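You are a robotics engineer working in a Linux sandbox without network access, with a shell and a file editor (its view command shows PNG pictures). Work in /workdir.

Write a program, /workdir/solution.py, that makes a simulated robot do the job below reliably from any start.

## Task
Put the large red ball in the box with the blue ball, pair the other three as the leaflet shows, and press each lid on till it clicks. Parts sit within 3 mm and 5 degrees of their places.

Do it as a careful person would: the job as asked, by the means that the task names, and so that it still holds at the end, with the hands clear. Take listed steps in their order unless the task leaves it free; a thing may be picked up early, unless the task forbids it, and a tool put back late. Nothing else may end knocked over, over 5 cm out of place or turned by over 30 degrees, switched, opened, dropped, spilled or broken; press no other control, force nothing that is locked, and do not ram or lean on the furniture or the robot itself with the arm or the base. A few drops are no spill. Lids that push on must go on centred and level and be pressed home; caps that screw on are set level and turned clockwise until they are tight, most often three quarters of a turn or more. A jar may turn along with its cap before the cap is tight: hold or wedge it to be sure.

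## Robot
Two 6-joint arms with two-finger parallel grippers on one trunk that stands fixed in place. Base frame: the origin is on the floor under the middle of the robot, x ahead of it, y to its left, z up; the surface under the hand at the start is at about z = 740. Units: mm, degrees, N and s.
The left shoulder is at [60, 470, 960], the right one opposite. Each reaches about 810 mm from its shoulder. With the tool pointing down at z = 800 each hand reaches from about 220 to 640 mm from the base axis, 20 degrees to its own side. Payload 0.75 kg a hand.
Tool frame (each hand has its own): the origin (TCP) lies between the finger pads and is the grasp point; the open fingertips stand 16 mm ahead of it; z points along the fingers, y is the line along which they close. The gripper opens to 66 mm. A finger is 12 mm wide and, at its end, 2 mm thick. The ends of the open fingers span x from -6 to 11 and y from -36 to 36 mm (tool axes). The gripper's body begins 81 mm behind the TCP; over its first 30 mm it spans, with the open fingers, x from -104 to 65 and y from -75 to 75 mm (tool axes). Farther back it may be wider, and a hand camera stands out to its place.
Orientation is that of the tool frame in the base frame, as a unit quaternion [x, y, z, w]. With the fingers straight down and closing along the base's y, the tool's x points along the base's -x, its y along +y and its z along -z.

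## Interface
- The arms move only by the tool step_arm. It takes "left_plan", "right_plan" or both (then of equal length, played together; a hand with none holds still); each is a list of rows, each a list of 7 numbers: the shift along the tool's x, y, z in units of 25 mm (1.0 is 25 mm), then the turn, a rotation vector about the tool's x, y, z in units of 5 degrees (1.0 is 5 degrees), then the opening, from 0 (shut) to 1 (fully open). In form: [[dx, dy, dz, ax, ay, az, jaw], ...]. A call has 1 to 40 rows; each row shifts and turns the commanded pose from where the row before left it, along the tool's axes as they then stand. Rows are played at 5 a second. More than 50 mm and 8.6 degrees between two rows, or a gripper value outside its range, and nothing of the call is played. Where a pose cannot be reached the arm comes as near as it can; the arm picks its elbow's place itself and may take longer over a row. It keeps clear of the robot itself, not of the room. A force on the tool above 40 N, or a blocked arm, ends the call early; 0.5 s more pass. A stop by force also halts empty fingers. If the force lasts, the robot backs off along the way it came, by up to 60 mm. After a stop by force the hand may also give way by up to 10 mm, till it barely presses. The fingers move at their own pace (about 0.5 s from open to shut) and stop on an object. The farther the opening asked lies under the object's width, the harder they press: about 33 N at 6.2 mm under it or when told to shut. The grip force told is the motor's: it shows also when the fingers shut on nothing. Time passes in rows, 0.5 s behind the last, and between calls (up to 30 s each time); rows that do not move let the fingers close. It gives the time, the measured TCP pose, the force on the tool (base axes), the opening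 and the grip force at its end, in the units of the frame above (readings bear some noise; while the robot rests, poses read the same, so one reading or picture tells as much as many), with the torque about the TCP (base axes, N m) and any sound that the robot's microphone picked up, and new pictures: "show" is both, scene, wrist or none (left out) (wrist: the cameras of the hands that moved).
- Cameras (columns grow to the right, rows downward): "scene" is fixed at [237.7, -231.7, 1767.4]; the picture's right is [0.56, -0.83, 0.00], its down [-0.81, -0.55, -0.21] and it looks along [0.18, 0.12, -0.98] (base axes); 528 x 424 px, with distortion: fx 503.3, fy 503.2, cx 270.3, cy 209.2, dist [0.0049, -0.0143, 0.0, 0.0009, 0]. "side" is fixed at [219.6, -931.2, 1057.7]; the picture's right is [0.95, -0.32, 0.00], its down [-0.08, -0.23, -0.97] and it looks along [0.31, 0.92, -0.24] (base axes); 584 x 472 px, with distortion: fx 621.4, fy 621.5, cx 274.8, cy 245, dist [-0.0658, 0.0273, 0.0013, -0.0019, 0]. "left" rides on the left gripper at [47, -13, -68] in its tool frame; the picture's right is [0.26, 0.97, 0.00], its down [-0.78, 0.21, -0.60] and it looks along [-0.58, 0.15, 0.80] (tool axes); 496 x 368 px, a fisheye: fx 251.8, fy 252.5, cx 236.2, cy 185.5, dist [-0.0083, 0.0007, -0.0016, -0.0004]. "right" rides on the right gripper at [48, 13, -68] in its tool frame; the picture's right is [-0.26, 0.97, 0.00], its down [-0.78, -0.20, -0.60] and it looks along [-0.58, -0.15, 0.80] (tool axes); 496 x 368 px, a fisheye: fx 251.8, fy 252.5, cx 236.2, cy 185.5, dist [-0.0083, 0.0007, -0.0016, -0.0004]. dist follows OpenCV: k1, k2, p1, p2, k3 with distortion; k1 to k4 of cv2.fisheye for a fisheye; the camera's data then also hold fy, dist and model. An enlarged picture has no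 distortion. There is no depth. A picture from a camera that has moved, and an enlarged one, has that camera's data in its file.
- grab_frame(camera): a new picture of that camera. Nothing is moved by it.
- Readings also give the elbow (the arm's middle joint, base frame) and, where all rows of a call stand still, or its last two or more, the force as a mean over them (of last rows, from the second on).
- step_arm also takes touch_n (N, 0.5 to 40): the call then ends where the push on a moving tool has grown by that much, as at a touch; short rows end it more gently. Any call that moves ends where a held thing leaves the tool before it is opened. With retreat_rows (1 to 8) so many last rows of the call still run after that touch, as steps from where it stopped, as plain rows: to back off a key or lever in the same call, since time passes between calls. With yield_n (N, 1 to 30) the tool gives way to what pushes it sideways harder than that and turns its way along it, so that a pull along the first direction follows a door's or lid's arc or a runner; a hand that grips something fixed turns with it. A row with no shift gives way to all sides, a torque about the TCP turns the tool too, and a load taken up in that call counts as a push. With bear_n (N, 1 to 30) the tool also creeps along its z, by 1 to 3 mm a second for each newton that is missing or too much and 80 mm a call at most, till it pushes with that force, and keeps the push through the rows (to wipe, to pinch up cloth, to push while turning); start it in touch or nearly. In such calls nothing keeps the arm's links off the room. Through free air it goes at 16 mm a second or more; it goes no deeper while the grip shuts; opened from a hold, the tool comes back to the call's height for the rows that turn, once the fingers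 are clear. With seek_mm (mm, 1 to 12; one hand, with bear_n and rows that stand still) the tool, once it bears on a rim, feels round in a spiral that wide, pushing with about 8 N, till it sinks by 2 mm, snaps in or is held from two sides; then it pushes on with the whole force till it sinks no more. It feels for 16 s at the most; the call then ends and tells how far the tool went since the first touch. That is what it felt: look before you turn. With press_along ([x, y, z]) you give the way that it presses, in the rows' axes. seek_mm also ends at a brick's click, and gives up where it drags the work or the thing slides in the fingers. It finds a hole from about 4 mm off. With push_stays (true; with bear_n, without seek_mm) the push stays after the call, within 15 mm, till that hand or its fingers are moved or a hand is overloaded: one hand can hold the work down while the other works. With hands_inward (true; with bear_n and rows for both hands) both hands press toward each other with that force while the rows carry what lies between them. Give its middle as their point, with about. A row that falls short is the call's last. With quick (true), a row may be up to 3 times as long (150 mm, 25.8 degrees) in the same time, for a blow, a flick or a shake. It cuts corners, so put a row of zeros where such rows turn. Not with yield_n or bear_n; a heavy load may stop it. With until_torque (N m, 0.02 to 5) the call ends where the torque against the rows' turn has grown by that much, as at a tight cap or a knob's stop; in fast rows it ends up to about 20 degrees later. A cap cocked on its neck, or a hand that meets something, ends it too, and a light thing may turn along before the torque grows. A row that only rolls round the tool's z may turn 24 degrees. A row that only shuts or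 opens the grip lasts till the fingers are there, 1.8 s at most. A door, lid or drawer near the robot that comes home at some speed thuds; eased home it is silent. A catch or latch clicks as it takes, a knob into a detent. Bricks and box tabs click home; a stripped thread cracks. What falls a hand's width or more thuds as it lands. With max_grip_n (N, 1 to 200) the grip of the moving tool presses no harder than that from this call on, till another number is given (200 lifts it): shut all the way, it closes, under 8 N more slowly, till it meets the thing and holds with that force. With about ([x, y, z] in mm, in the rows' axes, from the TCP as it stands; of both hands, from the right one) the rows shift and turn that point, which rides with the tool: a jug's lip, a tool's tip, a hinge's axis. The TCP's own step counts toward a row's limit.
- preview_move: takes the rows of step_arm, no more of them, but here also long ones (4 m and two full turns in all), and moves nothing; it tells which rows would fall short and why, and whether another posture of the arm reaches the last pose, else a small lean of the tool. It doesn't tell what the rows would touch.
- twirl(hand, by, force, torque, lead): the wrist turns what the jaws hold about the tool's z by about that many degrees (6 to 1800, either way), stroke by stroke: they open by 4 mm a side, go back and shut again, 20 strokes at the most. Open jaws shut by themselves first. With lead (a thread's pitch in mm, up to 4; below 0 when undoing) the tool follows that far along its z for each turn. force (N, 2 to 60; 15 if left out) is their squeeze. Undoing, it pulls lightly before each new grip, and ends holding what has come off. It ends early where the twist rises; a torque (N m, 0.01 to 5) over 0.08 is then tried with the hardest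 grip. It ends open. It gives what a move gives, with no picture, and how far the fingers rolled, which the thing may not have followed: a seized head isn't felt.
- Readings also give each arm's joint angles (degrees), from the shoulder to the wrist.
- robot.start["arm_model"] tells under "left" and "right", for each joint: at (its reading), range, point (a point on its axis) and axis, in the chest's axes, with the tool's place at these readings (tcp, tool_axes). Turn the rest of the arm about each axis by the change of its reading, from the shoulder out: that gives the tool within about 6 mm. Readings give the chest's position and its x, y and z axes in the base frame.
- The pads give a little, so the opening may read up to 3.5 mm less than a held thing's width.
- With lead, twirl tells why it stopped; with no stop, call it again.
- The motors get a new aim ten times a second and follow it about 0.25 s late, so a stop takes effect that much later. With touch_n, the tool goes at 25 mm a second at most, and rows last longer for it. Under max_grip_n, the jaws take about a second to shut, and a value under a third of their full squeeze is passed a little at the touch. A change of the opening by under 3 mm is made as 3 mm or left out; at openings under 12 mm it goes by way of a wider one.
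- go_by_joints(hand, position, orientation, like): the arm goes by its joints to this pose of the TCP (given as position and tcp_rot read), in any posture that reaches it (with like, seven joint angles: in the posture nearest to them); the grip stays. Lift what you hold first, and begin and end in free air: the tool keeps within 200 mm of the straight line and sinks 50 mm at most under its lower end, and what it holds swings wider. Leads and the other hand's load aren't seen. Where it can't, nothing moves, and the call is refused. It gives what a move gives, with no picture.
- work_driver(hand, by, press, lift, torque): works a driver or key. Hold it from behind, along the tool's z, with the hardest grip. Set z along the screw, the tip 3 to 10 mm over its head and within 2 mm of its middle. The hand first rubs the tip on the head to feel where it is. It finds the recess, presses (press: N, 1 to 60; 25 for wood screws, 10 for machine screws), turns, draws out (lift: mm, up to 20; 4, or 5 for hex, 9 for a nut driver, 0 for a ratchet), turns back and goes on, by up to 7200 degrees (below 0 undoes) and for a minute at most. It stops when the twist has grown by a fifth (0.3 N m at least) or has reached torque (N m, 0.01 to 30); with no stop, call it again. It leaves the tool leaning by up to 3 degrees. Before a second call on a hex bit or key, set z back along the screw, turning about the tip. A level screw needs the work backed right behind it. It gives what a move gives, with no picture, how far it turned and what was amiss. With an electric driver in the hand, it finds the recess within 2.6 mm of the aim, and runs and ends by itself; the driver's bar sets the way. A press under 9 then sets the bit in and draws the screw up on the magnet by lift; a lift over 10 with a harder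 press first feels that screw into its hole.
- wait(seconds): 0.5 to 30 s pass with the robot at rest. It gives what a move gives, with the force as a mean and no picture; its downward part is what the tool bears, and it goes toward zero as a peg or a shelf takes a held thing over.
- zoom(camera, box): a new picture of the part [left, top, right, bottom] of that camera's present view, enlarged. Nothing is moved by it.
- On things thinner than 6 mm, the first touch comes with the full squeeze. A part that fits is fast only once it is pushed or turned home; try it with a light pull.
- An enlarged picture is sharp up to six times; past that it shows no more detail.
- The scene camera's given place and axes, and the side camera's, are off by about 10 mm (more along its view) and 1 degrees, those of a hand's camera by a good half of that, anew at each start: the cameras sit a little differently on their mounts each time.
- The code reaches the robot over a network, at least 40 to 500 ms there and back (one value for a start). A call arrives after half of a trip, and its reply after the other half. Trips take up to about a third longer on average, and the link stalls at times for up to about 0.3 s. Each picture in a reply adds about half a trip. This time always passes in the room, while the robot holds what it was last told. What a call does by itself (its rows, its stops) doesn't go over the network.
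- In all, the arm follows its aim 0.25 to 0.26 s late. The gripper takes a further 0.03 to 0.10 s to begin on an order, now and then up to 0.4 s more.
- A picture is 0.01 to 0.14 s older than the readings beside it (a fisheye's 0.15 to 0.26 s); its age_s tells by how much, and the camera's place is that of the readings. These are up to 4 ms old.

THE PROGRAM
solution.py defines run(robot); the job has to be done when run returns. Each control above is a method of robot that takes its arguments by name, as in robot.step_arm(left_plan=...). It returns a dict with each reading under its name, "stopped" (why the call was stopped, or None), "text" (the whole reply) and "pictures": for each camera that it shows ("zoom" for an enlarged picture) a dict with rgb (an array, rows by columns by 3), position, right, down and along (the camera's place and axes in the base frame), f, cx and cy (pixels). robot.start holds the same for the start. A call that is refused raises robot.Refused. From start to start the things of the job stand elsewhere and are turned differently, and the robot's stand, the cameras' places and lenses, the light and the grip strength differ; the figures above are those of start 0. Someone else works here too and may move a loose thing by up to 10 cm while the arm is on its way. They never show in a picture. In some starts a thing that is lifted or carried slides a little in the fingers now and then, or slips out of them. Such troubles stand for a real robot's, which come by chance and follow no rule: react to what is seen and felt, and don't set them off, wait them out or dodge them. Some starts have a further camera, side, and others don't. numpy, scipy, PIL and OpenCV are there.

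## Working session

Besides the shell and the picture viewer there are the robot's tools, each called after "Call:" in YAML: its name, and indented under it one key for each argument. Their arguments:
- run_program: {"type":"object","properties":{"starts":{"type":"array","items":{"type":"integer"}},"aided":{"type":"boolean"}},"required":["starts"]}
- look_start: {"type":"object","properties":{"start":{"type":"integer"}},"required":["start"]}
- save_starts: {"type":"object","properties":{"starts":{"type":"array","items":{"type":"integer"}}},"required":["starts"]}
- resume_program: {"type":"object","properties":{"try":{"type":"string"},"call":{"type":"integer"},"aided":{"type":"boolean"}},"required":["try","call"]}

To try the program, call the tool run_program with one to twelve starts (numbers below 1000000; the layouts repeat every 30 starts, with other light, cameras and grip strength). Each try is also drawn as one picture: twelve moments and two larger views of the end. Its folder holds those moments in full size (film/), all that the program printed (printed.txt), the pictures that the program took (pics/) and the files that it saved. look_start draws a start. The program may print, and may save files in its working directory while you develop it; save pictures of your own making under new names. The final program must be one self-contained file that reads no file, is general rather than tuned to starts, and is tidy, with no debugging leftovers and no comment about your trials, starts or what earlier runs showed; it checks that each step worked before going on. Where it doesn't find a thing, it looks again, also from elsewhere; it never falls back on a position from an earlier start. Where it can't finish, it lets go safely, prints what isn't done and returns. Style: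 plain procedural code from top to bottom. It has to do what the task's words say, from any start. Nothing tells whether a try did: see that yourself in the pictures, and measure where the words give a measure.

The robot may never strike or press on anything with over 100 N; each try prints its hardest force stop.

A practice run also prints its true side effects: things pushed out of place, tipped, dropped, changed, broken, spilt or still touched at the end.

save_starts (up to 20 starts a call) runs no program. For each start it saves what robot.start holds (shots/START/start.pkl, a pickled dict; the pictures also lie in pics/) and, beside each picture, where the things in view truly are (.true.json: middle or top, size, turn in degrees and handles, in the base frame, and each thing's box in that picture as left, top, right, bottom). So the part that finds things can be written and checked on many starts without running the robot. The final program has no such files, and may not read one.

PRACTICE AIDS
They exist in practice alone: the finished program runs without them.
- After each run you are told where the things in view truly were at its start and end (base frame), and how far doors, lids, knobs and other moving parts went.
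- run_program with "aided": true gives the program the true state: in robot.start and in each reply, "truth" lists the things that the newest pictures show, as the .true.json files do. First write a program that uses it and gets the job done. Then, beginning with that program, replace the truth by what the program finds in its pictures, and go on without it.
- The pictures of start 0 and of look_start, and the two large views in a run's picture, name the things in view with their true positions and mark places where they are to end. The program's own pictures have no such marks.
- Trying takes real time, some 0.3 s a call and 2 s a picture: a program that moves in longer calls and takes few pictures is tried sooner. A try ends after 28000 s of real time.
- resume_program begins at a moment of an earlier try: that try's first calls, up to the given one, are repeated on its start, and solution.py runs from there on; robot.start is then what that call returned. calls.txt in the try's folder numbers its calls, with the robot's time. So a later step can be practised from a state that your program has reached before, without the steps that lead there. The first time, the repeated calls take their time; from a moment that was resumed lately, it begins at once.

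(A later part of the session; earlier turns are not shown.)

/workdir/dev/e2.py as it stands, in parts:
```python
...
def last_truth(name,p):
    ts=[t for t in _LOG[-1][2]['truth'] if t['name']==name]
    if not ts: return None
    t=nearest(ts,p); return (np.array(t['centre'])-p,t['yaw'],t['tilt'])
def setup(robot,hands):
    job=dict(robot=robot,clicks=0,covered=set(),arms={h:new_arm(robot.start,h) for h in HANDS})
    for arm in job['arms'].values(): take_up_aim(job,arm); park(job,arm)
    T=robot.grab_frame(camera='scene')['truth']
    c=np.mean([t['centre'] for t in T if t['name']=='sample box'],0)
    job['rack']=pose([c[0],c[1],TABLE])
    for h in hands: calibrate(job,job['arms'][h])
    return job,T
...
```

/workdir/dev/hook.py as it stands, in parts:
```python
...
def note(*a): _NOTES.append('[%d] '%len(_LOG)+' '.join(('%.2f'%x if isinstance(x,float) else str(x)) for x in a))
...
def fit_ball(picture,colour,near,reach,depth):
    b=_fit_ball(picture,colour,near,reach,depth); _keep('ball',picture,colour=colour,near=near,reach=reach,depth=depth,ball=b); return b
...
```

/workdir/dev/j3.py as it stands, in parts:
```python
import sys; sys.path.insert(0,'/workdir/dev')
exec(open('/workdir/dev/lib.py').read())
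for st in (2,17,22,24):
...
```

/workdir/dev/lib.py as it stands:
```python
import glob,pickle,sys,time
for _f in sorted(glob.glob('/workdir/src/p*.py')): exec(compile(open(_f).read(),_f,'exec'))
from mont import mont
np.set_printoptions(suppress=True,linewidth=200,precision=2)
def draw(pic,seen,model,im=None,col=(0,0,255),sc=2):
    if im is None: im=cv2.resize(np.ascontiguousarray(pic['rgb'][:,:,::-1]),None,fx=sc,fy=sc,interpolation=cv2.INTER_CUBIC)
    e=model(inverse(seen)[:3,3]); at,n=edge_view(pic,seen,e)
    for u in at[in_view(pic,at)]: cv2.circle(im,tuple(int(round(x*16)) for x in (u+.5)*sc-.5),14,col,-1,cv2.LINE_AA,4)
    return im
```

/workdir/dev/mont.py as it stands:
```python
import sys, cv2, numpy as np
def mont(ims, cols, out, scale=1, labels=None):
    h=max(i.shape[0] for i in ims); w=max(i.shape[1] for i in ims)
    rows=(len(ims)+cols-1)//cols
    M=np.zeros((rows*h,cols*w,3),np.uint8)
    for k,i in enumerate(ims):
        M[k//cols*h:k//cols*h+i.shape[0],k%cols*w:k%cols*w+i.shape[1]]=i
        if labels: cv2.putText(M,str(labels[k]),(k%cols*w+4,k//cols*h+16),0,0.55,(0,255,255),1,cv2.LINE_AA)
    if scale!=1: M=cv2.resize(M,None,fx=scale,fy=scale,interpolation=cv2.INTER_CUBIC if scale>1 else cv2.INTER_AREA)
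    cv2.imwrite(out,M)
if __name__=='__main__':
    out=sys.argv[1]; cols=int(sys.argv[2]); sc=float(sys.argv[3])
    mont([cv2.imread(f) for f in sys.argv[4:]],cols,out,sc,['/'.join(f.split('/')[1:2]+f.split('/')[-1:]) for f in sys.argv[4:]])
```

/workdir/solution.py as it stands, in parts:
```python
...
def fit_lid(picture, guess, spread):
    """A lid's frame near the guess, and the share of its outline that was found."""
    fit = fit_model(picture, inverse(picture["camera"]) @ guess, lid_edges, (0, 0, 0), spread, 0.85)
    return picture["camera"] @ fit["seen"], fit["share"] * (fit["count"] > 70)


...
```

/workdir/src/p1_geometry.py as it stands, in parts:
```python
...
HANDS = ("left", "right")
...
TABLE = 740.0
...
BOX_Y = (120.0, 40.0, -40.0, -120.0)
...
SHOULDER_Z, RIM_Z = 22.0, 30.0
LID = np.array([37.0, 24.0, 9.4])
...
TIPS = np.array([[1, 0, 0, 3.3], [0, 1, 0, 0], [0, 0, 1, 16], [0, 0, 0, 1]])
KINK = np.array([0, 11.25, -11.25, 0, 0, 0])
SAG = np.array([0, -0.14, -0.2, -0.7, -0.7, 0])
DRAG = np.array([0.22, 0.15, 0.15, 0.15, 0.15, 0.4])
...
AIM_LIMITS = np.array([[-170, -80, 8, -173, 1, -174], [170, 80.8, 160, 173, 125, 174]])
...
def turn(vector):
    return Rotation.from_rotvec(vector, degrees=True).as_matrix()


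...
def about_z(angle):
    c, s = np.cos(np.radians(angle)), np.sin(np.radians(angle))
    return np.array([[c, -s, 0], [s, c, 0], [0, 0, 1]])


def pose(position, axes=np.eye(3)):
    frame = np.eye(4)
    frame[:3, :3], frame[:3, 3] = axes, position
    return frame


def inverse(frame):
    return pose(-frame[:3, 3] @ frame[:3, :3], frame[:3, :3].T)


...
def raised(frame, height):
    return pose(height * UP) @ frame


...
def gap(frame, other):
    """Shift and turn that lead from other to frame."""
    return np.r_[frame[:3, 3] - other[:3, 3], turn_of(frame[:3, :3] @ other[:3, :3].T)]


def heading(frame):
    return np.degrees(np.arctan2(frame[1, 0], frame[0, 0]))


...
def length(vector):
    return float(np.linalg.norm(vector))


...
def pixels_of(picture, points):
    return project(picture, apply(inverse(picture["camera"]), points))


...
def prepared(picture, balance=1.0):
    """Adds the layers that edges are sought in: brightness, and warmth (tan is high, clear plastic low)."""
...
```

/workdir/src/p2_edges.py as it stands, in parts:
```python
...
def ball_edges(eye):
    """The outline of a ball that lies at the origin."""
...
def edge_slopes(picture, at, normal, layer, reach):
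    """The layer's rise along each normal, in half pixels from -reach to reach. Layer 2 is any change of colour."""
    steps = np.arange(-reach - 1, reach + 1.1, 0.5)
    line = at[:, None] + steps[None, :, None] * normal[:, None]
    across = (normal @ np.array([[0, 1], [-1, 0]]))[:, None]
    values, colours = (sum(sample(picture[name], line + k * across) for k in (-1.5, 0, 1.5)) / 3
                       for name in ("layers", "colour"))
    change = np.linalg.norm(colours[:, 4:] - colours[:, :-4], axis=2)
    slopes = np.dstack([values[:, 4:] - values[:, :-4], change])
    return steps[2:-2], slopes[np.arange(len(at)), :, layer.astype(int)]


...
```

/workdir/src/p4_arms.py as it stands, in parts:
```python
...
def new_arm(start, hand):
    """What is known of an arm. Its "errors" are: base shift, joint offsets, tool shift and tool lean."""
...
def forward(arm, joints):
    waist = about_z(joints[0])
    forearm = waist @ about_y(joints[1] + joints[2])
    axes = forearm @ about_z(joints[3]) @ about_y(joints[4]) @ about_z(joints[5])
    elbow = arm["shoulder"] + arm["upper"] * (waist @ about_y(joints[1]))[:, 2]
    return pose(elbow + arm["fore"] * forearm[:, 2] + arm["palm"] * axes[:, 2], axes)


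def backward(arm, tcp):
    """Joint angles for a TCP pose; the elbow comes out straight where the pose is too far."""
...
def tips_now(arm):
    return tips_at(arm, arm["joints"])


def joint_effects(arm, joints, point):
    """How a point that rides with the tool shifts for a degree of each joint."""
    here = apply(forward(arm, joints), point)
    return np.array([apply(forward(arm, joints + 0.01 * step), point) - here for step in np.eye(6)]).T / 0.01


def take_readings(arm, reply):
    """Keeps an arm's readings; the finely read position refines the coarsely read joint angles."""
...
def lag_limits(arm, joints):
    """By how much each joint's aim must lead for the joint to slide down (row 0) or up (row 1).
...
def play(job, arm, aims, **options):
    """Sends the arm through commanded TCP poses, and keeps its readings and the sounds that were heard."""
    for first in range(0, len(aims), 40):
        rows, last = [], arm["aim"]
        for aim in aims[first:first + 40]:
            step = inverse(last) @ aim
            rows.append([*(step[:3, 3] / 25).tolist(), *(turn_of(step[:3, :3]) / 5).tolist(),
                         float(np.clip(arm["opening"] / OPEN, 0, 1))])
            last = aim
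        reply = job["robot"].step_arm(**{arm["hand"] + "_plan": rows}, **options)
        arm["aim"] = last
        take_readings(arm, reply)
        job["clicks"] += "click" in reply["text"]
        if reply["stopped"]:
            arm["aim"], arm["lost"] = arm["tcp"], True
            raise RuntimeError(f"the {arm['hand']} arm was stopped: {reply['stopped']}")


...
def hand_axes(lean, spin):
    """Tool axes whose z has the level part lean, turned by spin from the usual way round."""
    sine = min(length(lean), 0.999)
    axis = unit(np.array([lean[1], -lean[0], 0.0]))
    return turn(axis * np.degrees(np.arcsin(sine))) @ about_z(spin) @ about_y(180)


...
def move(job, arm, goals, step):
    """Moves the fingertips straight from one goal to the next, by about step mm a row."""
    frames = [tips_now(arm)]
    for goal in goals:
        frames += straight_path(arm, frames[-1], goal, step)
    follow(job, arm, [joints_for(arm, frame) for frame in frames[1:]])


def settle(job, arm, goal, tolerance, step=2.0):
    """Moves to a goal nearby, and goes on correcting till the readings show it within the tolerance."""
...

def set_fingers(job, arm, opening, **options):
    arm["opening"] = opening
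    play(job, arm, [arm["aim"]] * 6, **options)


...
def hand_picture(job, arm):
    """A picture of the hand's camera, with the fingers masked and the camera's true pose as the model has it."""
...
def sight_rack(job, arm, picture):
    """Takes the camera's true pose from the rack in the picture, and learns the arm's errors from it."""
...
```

View /workdir/tmp/m.png

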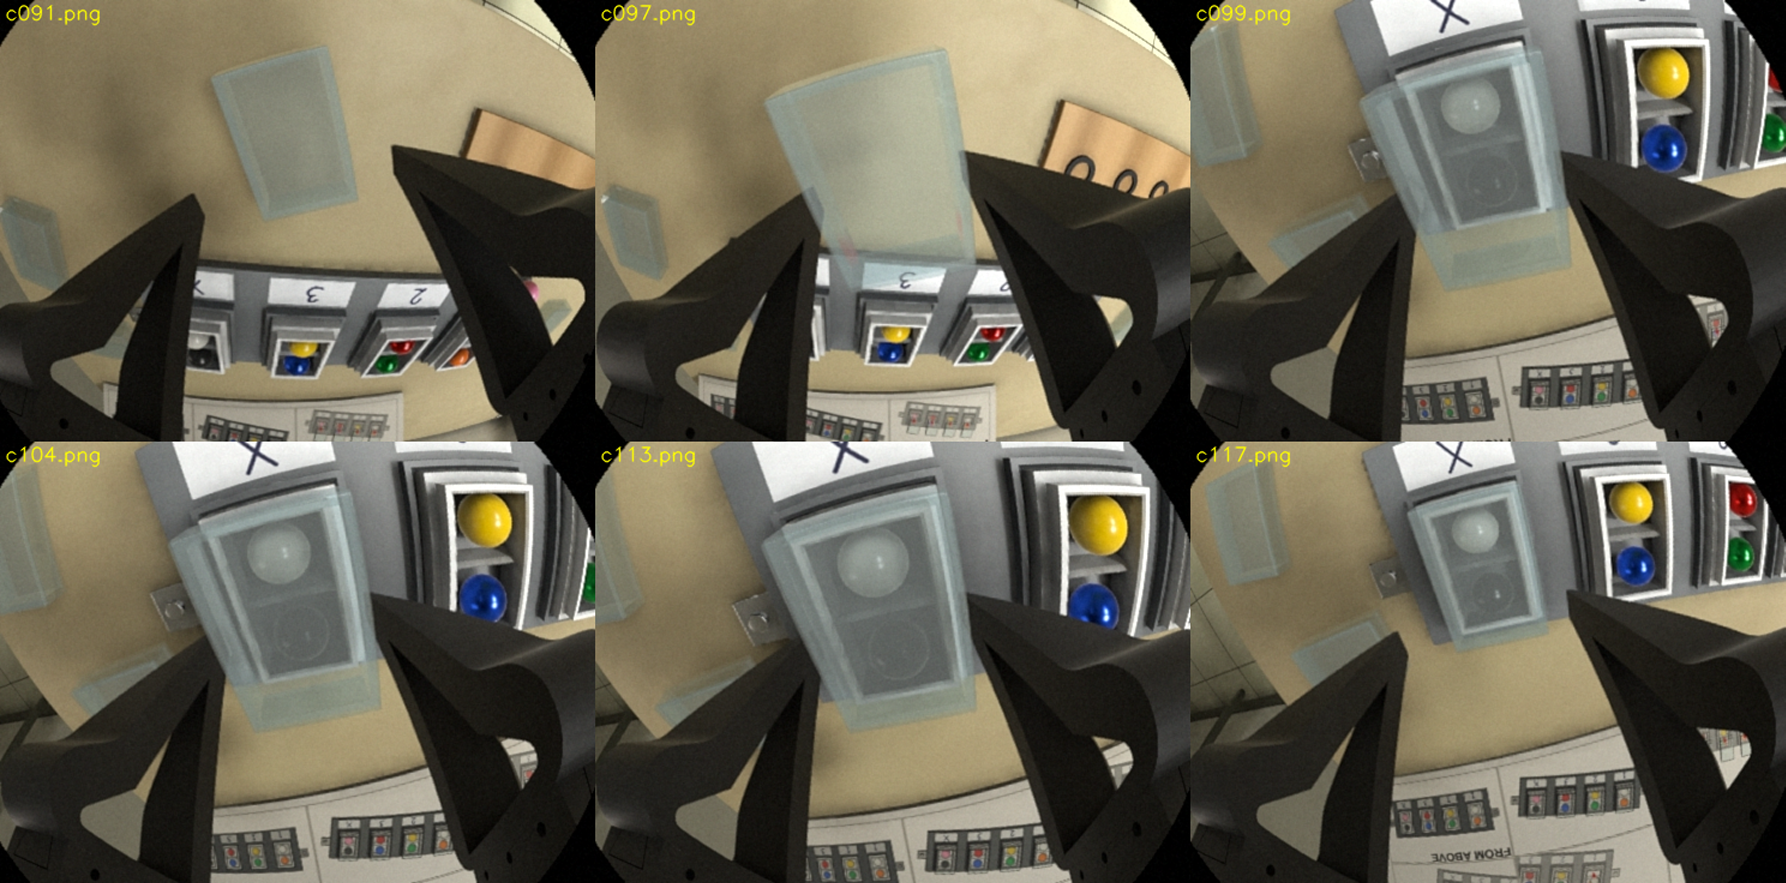

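```bash
cd /workdir && cat >> dev/lib.py <<'E'
def load(run,st):
    d=f'/workdir/runs/{int(run):03d}_start{st}'
    L,EV=pickle.load(open(d+'/log.pkl','rb'))
    for e in EV: e['dir']=d
    return L,EV
def pic_of(e):
    p=dict(e['pic']); cam=p['camera']; p['rgb']=cv2.imread(e['dir']+'/c%03d.png'%p['call'])[:,:,::-1].copy()
    p=prepared(p,p['balance']); p['camera']=cam; sh=p['free'].shape
    p['free']=np.unpackbits(e['free'])[:sh[0]*sh[1]].reshape(sh).astype(bool); return p
E
cat > dev/show.py <<'E'
# show.py run start cols scale calls...
import sys; sys.path.insert(0,'/workdir/dev')
exec(open('/workdir/dev/lib.py').read())
L,EV=load(sys.argv[1],sys.argv[2]); cols=int(sys.argv[3]); sc=float(sys.argv[4]); ims=[]
d=f'/workdir/runs/{int(sys.argv[1]):03d}_start{sys.argv[2]}'
for c in map(int,sys.argv[5:]):
    im=cv2.resize(cv2.imread(d+'/c%03d.png'%c),None,fx=sc,fy=sc,interpolation=cv2.INTER_CUBIC); txt=str(c)
    for e in EV:
        if e['pic'].get('call')!=c: continue
        p=pic_of(e)
        if e['kind']=='fit':
            draw(p,e['fit']['seen'],lambda eye:e['edges'].astype(float),im,(0,0,255) if 'lid' in e['by'] else (0,200,0),sc); txt+=' %s %.2f'%(e['by'][-4:],e['fit']['share'])
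        elif e['kind']=='ball':
            u=pixels_of(p,e['near'])*sc; cv2.drawMarker(im,(int(u[0]),int(u[1])),(255,0,0),cv2.MARKER_CROSS,8); txt+=' '+e['colour']+('' if e['ball'] is not None else ' NONE')
            if e['ball'] is not None: draw(p,inverse(p['camera'])@pose(e['ball']),ball_edges,im,(255,0,255),sc)
    cv2.putText(im,txt,(5,20),0,.6,(0,255,255),2); ims.append(im)
h=max(i.shape[0] for i in ims); w=max(i.shape[1] for i in ims)
out=np.zeros((h*-(-len(ims)//cols),w*cols,3),np.uint8)
for k,i in enumerate(ims): out[k//cols*h:k//cols*h+i.shape[0],k%cols*w:k%cols*w+i.shape[1]]=i
cv2.imwrite('/workdir/tmp/m.png',out)
E
python3 dev/show.py 14 0 2 1.9 91 97
```

```text
(no output)
```

View /workdir/tmp/m.png

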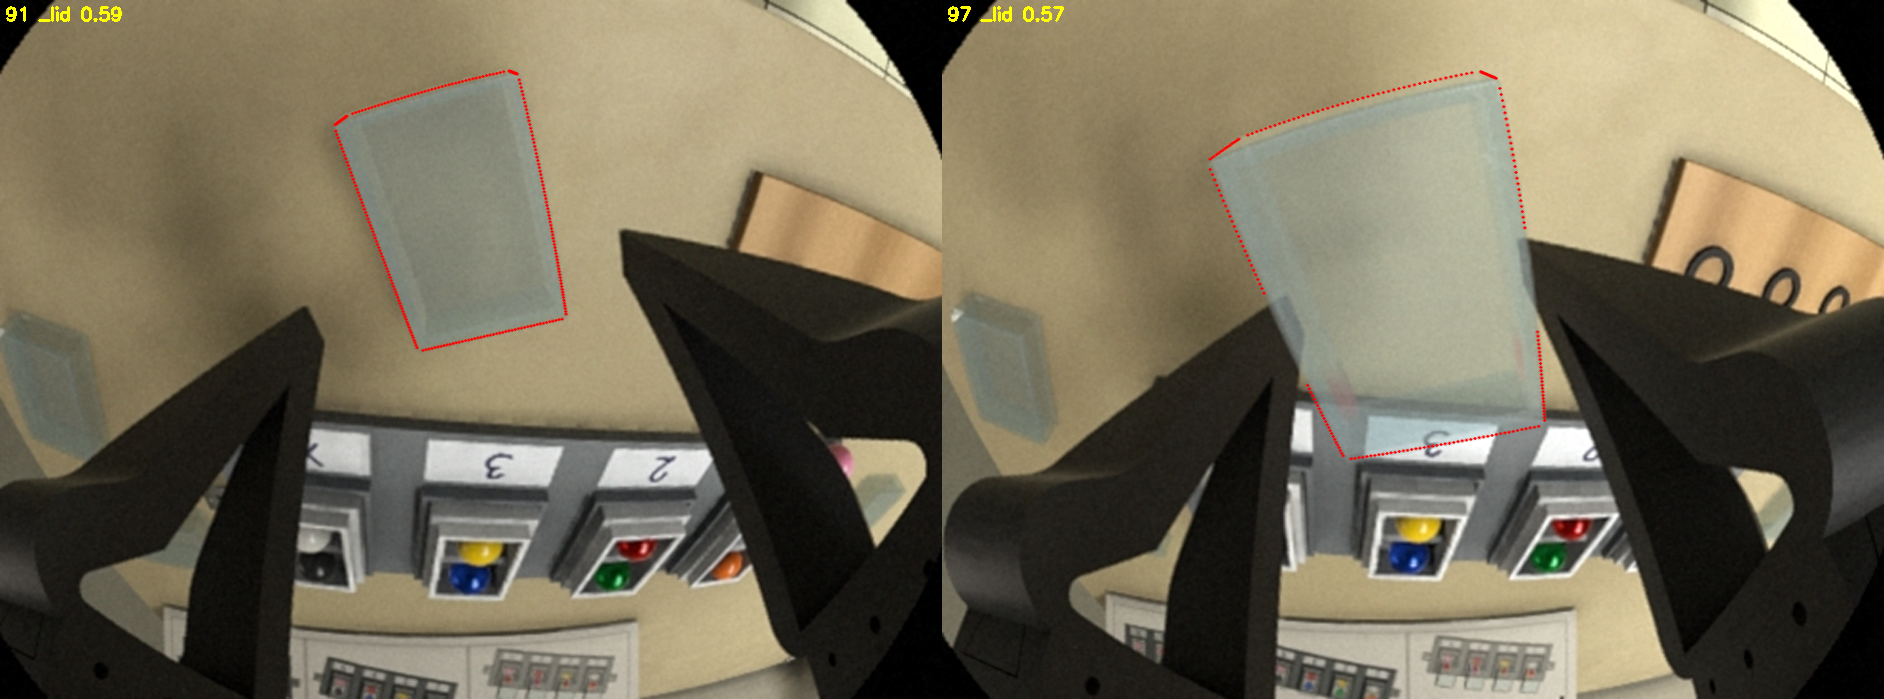

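```bash
cd /workdir && cat > dev/showb.py <<'E'
# showb.py run start calls...   crops about the ball fits
import sys; sys.path.insert(0,'/workdir/dev')
exec(open('/workdir/dev/lib.py').read())
L,EV=load(sys.argv[1],sys.argv[2]); ims=[]; calls=list(map(int,sys.argv[3:]))
for e in EV:
    if e['kind']!='ball' or (calls and e['pic']['call'] not in calls) or (not calls and e['ball'] is None): continue
    p=pic_of(e); sc=4; c=e['near'] if e['ball'] is None else e['ball']
    im=cv2.resize(np.ascontiguousarray(p['rgb'][:,:,::-1]),None,fx=sc,fy=sc,interpolation=cv2.INTER_CUBIC)
    if e['ball'] is not None: draw(p,inverse(p['camera'])@pose(c),lambda eye:ball_edges(eye)[::2],im,(255,0,255),sc)
    u=pixels_of(p,c)*sc; im=cv2.getRectSubPix(im,(340,340),(float(u[0]),float(u[1]))); cv2.putText(im,'%d %s'%(e['pic']['call'],e['colour']),(5,20),0,.6,(0,255,255),2); ims.append(im)
while len(ims)%5: ims.append(ims[0]*0)
cv2.imwrite('/workdir/tmp/m.png',np.vstack([np.hstack(ims[i:i+5]) for i in range(0,len(ims),5)]))
E
python3 dev/showb.py 14 0
```

```text
(no output)
```

View /workdir/tmp/m.png

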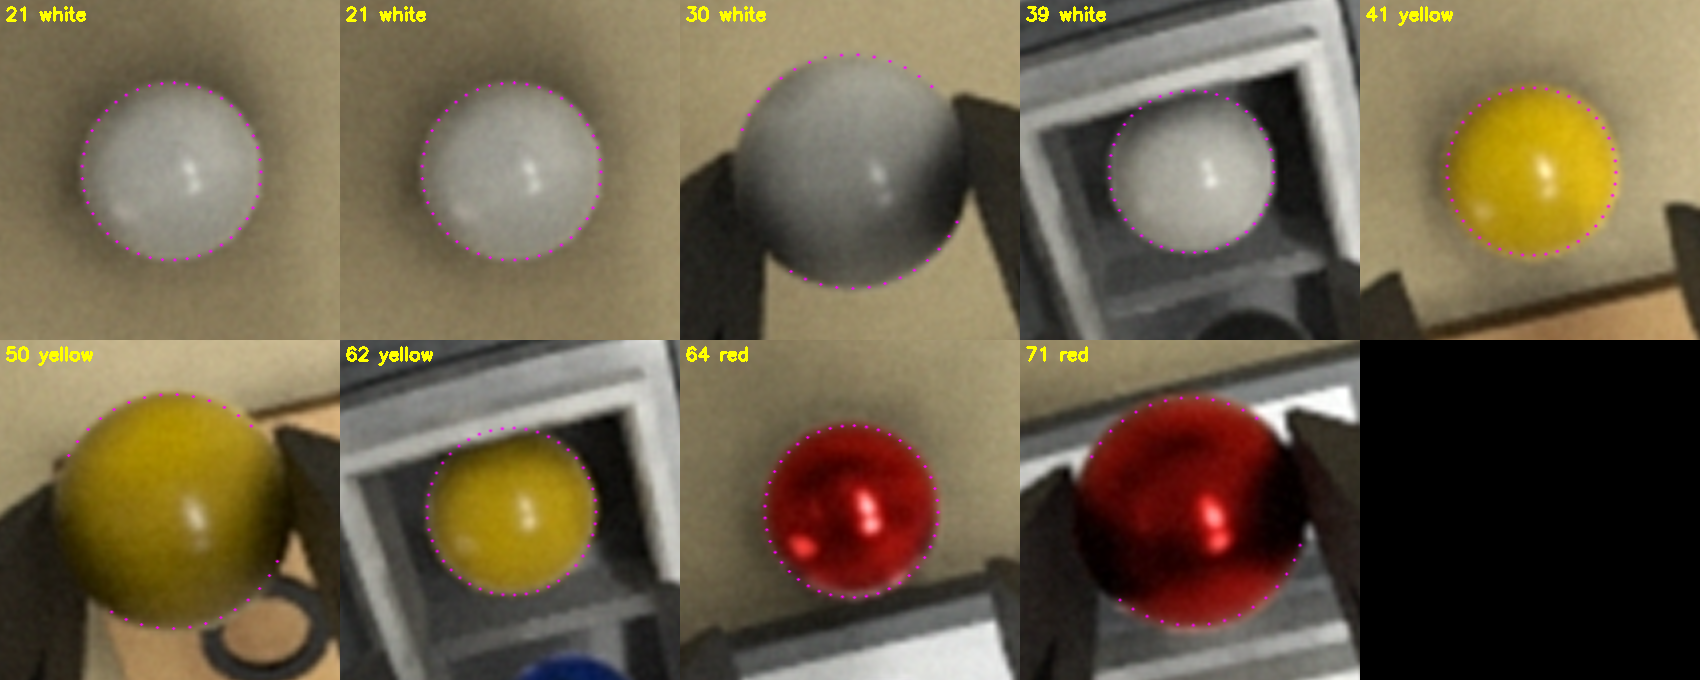

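```bash
cd /workdir && python3 - <<'E'
s=open('src/p2_edges.py').read()
s=s.replace("""    change = np.linalg.norm(colours[:, 4:] - colours[:, :-4], axis=2)
""","""    light = colours ** 2.2 / (2.2 * colours.mean(1, keepdims=True) ** 1.2 + 0.05)
    change = np.linalg.norm(light[:, 4:] - light[:, :-4], axis=2)
""")
open('src/p2_edges.py','w').write(s)
E
cat > /tmp/t.py <<'E'
import sys; sys.path.insert(0,'/workdir/dev')
exec(open('/workdir/dev/lib.py').read())
L,EV=load(14,0)
_r=refine_fit
def refine_fit(*a):
    f=_r(*a); print('   share',round(f['share'],2),f['count'],end=''); return f
_b=ball_scores
def ball_scores(*a):
    s=_b(*a); print(' %.2f'%s.max(),end=''); return s
for e in EV:
    if e['kind']=='ball' and (e['ball'] is not None or e['pic']['call']==88):
        p=pic_of(e); b=fit_ball(p,e['colour'],e['near'],e['reach'],3)
        T=np.array([t['centre'] for t in L[e['n']-1][2]['truth'] if t['name']=='large ball']); t=T[np.linalg.norm(T-e['near'],axis=1).argmin()]
        print('',e['pic']['call'],e['colour'],None if b is None else b-t)
E
python3 /tmp/t.py; python3 dev/show.py 14 0 2 1.8 84 88
```

```text
 0.91 0.88 0.93 0.84 0.94   share 0.85 90 21 white [ 0.72 -0.49 -0.33]
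 0.91 0.88 0.93 0.84 0.94   share 0.85 90 21 white [ 0.72 -0.49 -0.33]
 0.32 0.31 0.32 0.29 0.31   share 0.79 54 30 white [ 0.74 -0.02  0.4 ]
 0.87 0.85 0.87 0.83 0.88   share 0.78 90 39 white [ 0.8  -0.23 -1.35]
 0.69 0.69 0.70 0.68 0.70   share 0.91 90 41 yellow [ 0.99  0.25 -1.26]
 0.31 0.29 0.33 0.25 0.34   share 0.56 55 50 yellow [ 0.99 -0.82 -0.91]
 0.79 0.77 0.80 0.75 0.80   share 0.76 90 62 yellow [ 0.18 -0.29 -1.25]
 0.68 0.68 0.69 0.67 0.68   share 0.76 90 64 red [-0.11  0.4  -1.88]
 0.28 0.26 0.31 0.24 0.33   share 0.78 53 71 red [ 1.64  0.45 -1.52]
 0.52 0.49 0.54 0.46 0.55   share 0.53 90 88 red [ 3.87 -0.59 -6.05]
```

View /workdir/tmp/m.png

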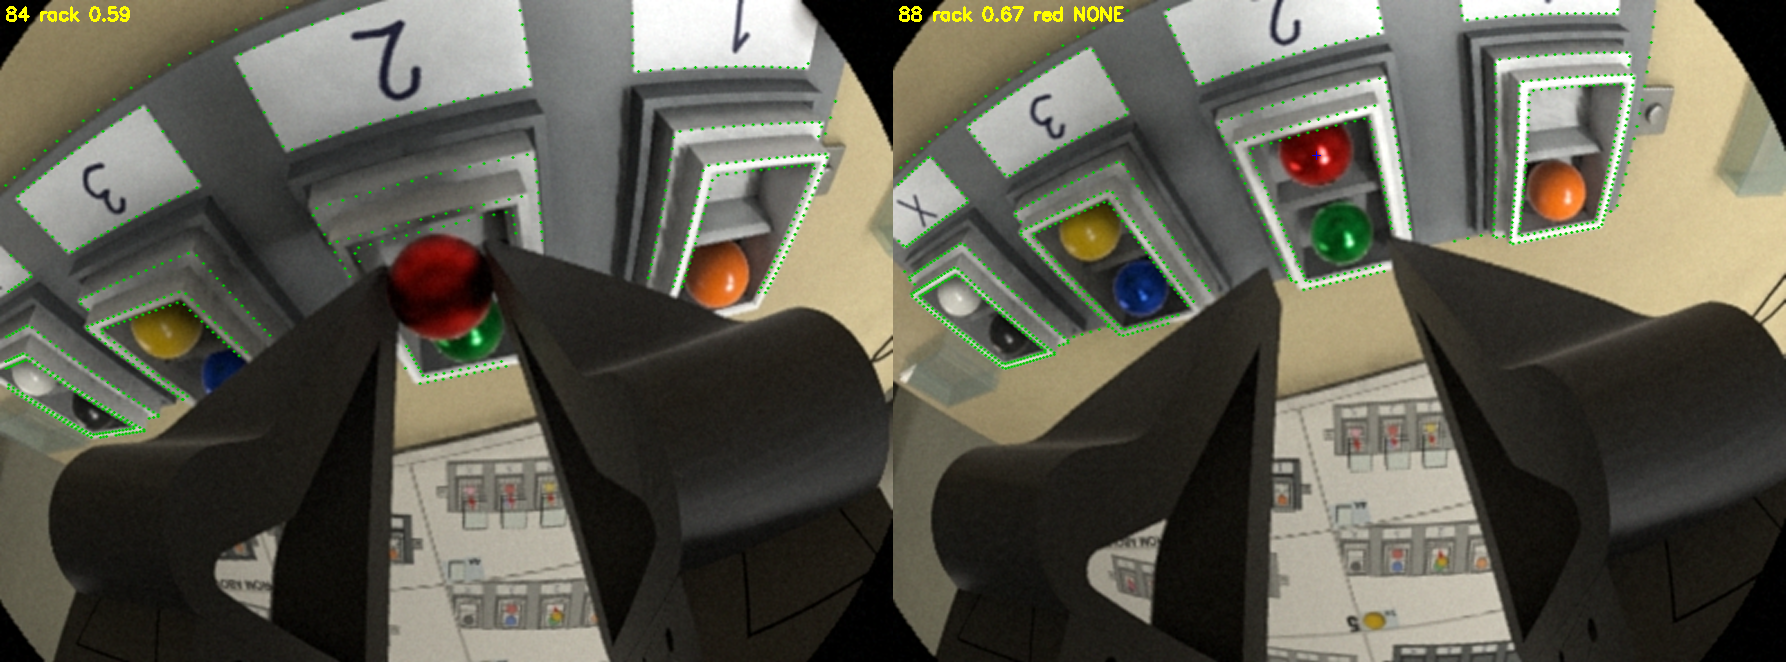

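```bash
cd /workdir && cat > dev/j4.py <<'E'
import sys; sys.path.insert(0,'/workdir/dev')
exec(open('/workdir/dev/lib.py').read())
run,st=sys.argv[1],int(sys.argv[2])
L,EV=load(run,st)
S=pickle.load(open(f'shots/{st}/start.pkl','rb'))
arms={h:new_arm(S,h) for h in HANDS}
for i,(n,k,r) in enumerate(L):
    if n=='go_by_joints':
        arm=arms[k['hand']]; arm['aim']=pose(k['position'],Rotation.from_quat(k['orientation']).as_matrix()); take_readings(arm,r)
    if n=='step_arm':
        h='left' if 'left_plan' in k else 'right'; arm=arms[h]; aims=[]
        for row in k[h+'_plan']:
            arm['aim']=arm['aim']@pose(np.array(row[:3])*25,turn(np.array(row[3:6])*5)); aims.append(backward(arm,arm['aim']))
        take_readings(arm,r)
        if length(arm['force'])>5:
            J=joint_effects(arm,arm['joints'],TIPS[:3,3]); tau=-J.T@arm['force']*57.3/1000
            lag=aims[-1]-arm['joints']-lag_limits(arm,arm['joints']).mean(0)
            print(i+1,'F',arm['force'],r[h+'_ft_torque'],'tau',tau,'lag',lag,'ratio',lag/tau)
E
python3 dev/j4.py 14 0
```

```text
110 F [-2.5 -1.4  6.6] [0.06, 0.06, -0.01] tau [-0.06  2.77  0.62 -0.   -0.63  0.01] lag [ 0.09  0.58  0.38 -0.09 -0.56  0.21] ratio [-1.65  0.21  0.61 31.13  0.89 39.24]
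112 F [-6.9 -3.7 10.5] [0.02, -0.05, -0.01] tau [-0.23  3.77 -0.24 -0.07 -1.71  0.01] lag [ 0.14  1.04  0.51 -0.09 -1.26  0.23] ratio [-0.61  0.27 -2.14  1.2   0.74 16.94]
120 F [-4.1 -1.4  9.2] [-0.09, 0.17, 0.0] tau [-0.48  3.84  0.82 -0.16 -0.93  0.01] lag [ 0.15  0.7   0.24 -0.26 -0.75  0.29] ratio [-0.31  0.18  0.29  1.69  0.8  50.79]
121 F [-12.3  -6.   18.5] [-0.08, 0.23, 0.07] tau [-0.66  6.8  -0.22 -0.23 -2.97  0.02] lag [ 0.11  1.8   0.42 -0.19 -1.93  0.32] ratio [-0.17  0.26 -1.89  0.84  0.65 14.59]
122 F [-0.7 -0.3  5.1] [-0.04, 0.1, -0.01] tau [-0.06  2.41  1.04  0.   -0.17  0.  ] lag [ 0.11  3.01  0.61 -0.21 -3.34  0.35] ratio [  -1.95    1.25    0.59 -439.25   19.17  238.36]
```

```bash
cd /workdir && python3 - <<'E'
s=open('src/p4_arms.py').read()
s=s.replace('''def set_fingers(''','''def push_down(job, arm, joints, force):
    """Strains the soft joints so that the fingertips, if held at these joint angles, push straight down."""
    strain = GIVE * -joint_effects(arm, joints, TIPS[:3, 3])[2] * np.degrees(force) / 1000
    limits = lag_limits(arm, joints)
    aim = joints + strain + limits.mean(0) + np.clip(strain / 0.2, -1, 1) * (limits[1] - limits[0]) / 2
    aims = np.clip(np.linspace(backward(arm, arm["aim"]), aim, 7), AIM_LIMITS[0], AIM_LIMITS[1])
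    play(job, arm, [forward(arm, aim) for aim in [*aims[1:], aims[-1]]])


def set_fingers(''')
s=s.replace('''job["clicks"] += "click" in reply["text"]''','''job["clicks"] += "snap" in reply["text"] or "click" in reply["text"]''')
open('src/p4_arms.py','w').write(s)
s=open('src/p1_geometry.py').read()
s=s.replace("SAG = np","GIVE = np.array([0.3, 0.22, 0.3, 0.7, 0.7, 0.7])\nSAG = np")
open('src/p1_geometry.py','w').write(s)
s=open('dev/e2.py').read()
open('dev/e0.py','w').write(s[:s.index('def run')])
E
cat > dev/e3.py <<'E'
def run(robot):
    job,T=setup(robot,['right']); arm=job['arms']['right']; rack=job['rack']
    for c,yaw,box,lean,spin in (((320,-156),21,3,0,0),((413,-344),-13,2,20,170),((529,-318),95,0,42,0)):
        lid=pose([*c,TABLE+LID[2]],about_z(yaw)); G=pose([0,0,0],hand_axes((np.sin(np.radians(lean)),0),180*(spin>0))); g=lid@G
        set_fingers(job,arm,66)
        move(job,arm,[raised(g,70),raised(g,45)],25)
        p=hand_picture(job,arm); f,sh=fit_lid(p,lid,(3,3,1,.3,.3,3)); note('lid',sh,gap(f,lid),arm['joints']); lid=pose([*f[:2,3],TABLE+LID[2]],about_z(heading(f))); g=lid@G
        move(job,arm,[g],6); settle(job,arm,g,1.5)
        set_fingers(job,arm,0); note('width',arm['width'],last_truth('box lid',lid[:3,3])); hand_picture(job,arm)
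        move(job,arm,[raised(g,60)],10)
        p=hand_picture(job,arm); t=tips_now(arm); f,sh=fit_lid(p,t@inverse(G),(2,1,2,2,3,2)); note('held',sh,gap(f,t@inverse(G)),last_truth('box lid',f[:3,3]))
        G=inverse(f)@t
        home=rack@pose([0,BOX_Y[box],SHOULDER_Z+LID[2]])
        move(job,arm,[raised(home@G,50),raised(home@G,20)],20); p=hand_picture(job,arm); sight_rack(job,arm,p)
        for off in ((0,1.5,0),(0,-2.5,0),(0,3.5,0),(1.5,0,0),(-2.5,0,0),(3.5,0,0),(0,0,4),(0,0,0)):
            p=hand_picture(job,arm); sight_rack(job,arm,p); t=p['camera']@inverse(arm['mount']); f,sh=fit_lid(p,t@inverse(G),(2,1,2,2,3,2)); note('  held',sh,gap(f,t@inverse(G)),last_truth('box lid',f[:3,3])); G=inverse(f)@t
            g=home@pose([*off[:2],0],about_z(off[2]))@G
            settle(job,arm,raised(g,11),.8)
            move(job,arm,[g],1.5); note('DOWN',off,gap(tips_now(arm),g),arm['force'],last_truth('box lid',home[:3,3]),last_truth('sample box',home[:3,3]))
            if any(off): move(job,arm,[raised(g,15)],3)
        q=arm['joints']; n=job['clicks']
        for F in (3,6,9,12,15,20):
            push_down(job,arm,q,F); note('push',F,gap(tips_now(arm),g),arm['force'],last_truth('box lid',home[:3,3]),arm['joints'])
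            if job['clicks']>n: break
        hand_picture(job,arm)
        push_down(job,arm,arm['joints'],0)
        set_fingers(job,arm,56); note('released',gap(tips_now(arm),g),last_truth('box lid',home[:3,3]))
        move(job,arm,[raised(g,50)],5); p=hand_picture(job,arm); note('after',last_truth('box lid',home[:3,3]))
        job['covered'].add(box)
E
cat src/p[1-4]*.py dev/e0.py dev/e3.py dev/hook.py > solution.py
```

```text
(no output)
```

Call:
run_program:
  starts: [0]
  aided: true

```text
start 0: the program ran to its end; ended at 552 s after 252 calls; force stops 0; side effects: none; picture: runs/015_start0/film.png
truly, at the start (base frame, mm): sample box middle [485.0, 30.0, 759.0], turned -90.0 degrees; large ball middle [502.0, 30.0, 763.0], turned -90.0 degrees; sample box middle [485.0, -50.0, 759.0], turned -90.0 degrees; large ball middle [502.0, -50.0, 763.0], turned -90.0 degrees; sample box middle [485.0, -130.0, 759.0], turned -90.0 degrees; large ball middle [502.0, -130.0, 763.0], turned -90.0 degrees; sample box middle [485.0, -210.0, 759.0], turned -90.0 degrees; large ball middle [502.0, -210.0, 763.0], turned -90.0 degrees; large ball middle [326.0, -252.0, 751.0], turned 107.0 degrees; large ball middle [266.0, -34.0, 751.0], turned -162.0 degrees; large ball middle [393.0, -124.0, 751.0], turned -92.0 degrees; large ball middle [416.0, 63.0, 759.0], turned 115.0 degrees; box lid middle [492.0, 176.0, 749.0], turned -94.0 degrees; box lid middle [320.0, -156.0, 749.0], turned -69.0 degrees; box lid middle [413.0, -344.0, 749.0], turned 77.0 degrees; box lid middle [529.0, -318.0, 749.0], turned 5.0 degrees
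truly, at the end (base frame, mm): sample box middle [485.0, 30.0, 759.0], turned -89.0 degrees; large ball middle [498.0, 29.0, 763.0], turned -87.0 degrees; sample box middle [485.0, -50.0, 759.0], turned -90.0 degrees; large ball middle [502.0, -50.0, 763.0], turned -90.0 degrees; sample box middle [485.0, -130.0, 759.0], turned -90.0 degrees; large ball middle [502.0, -130.0, 763.0], turned -90.0 degrees; sample box middle [485.0, -210.0, 759.0], turned -90.0 degrees; large ball middle [498.0, -208.0, 763.0], turned -91.0 degrees; large ball middle [326.0, -252.0, 751.0], turned 107.0 degrees; large ball middle [266.0, -34.0, 751.0], turned -162.0 degrees; large ball middle [393.0, -124.0, 751.0], turned -92.0 degrees; large ball middle [416.0, 63.0, 759.0], turned 115.0 degrees; box lid middle [492.0, 176.0, 749.0], turned -94.0 degrees; box lid middle [485.0, -210.0, 772.0], turned -90.0 degrees; box lid middle [485.0, -130.0, 772.0], turned 90.0 degrees; box lid middle [485.0, 30.0, 772.0], turned -89.0 degrees
```

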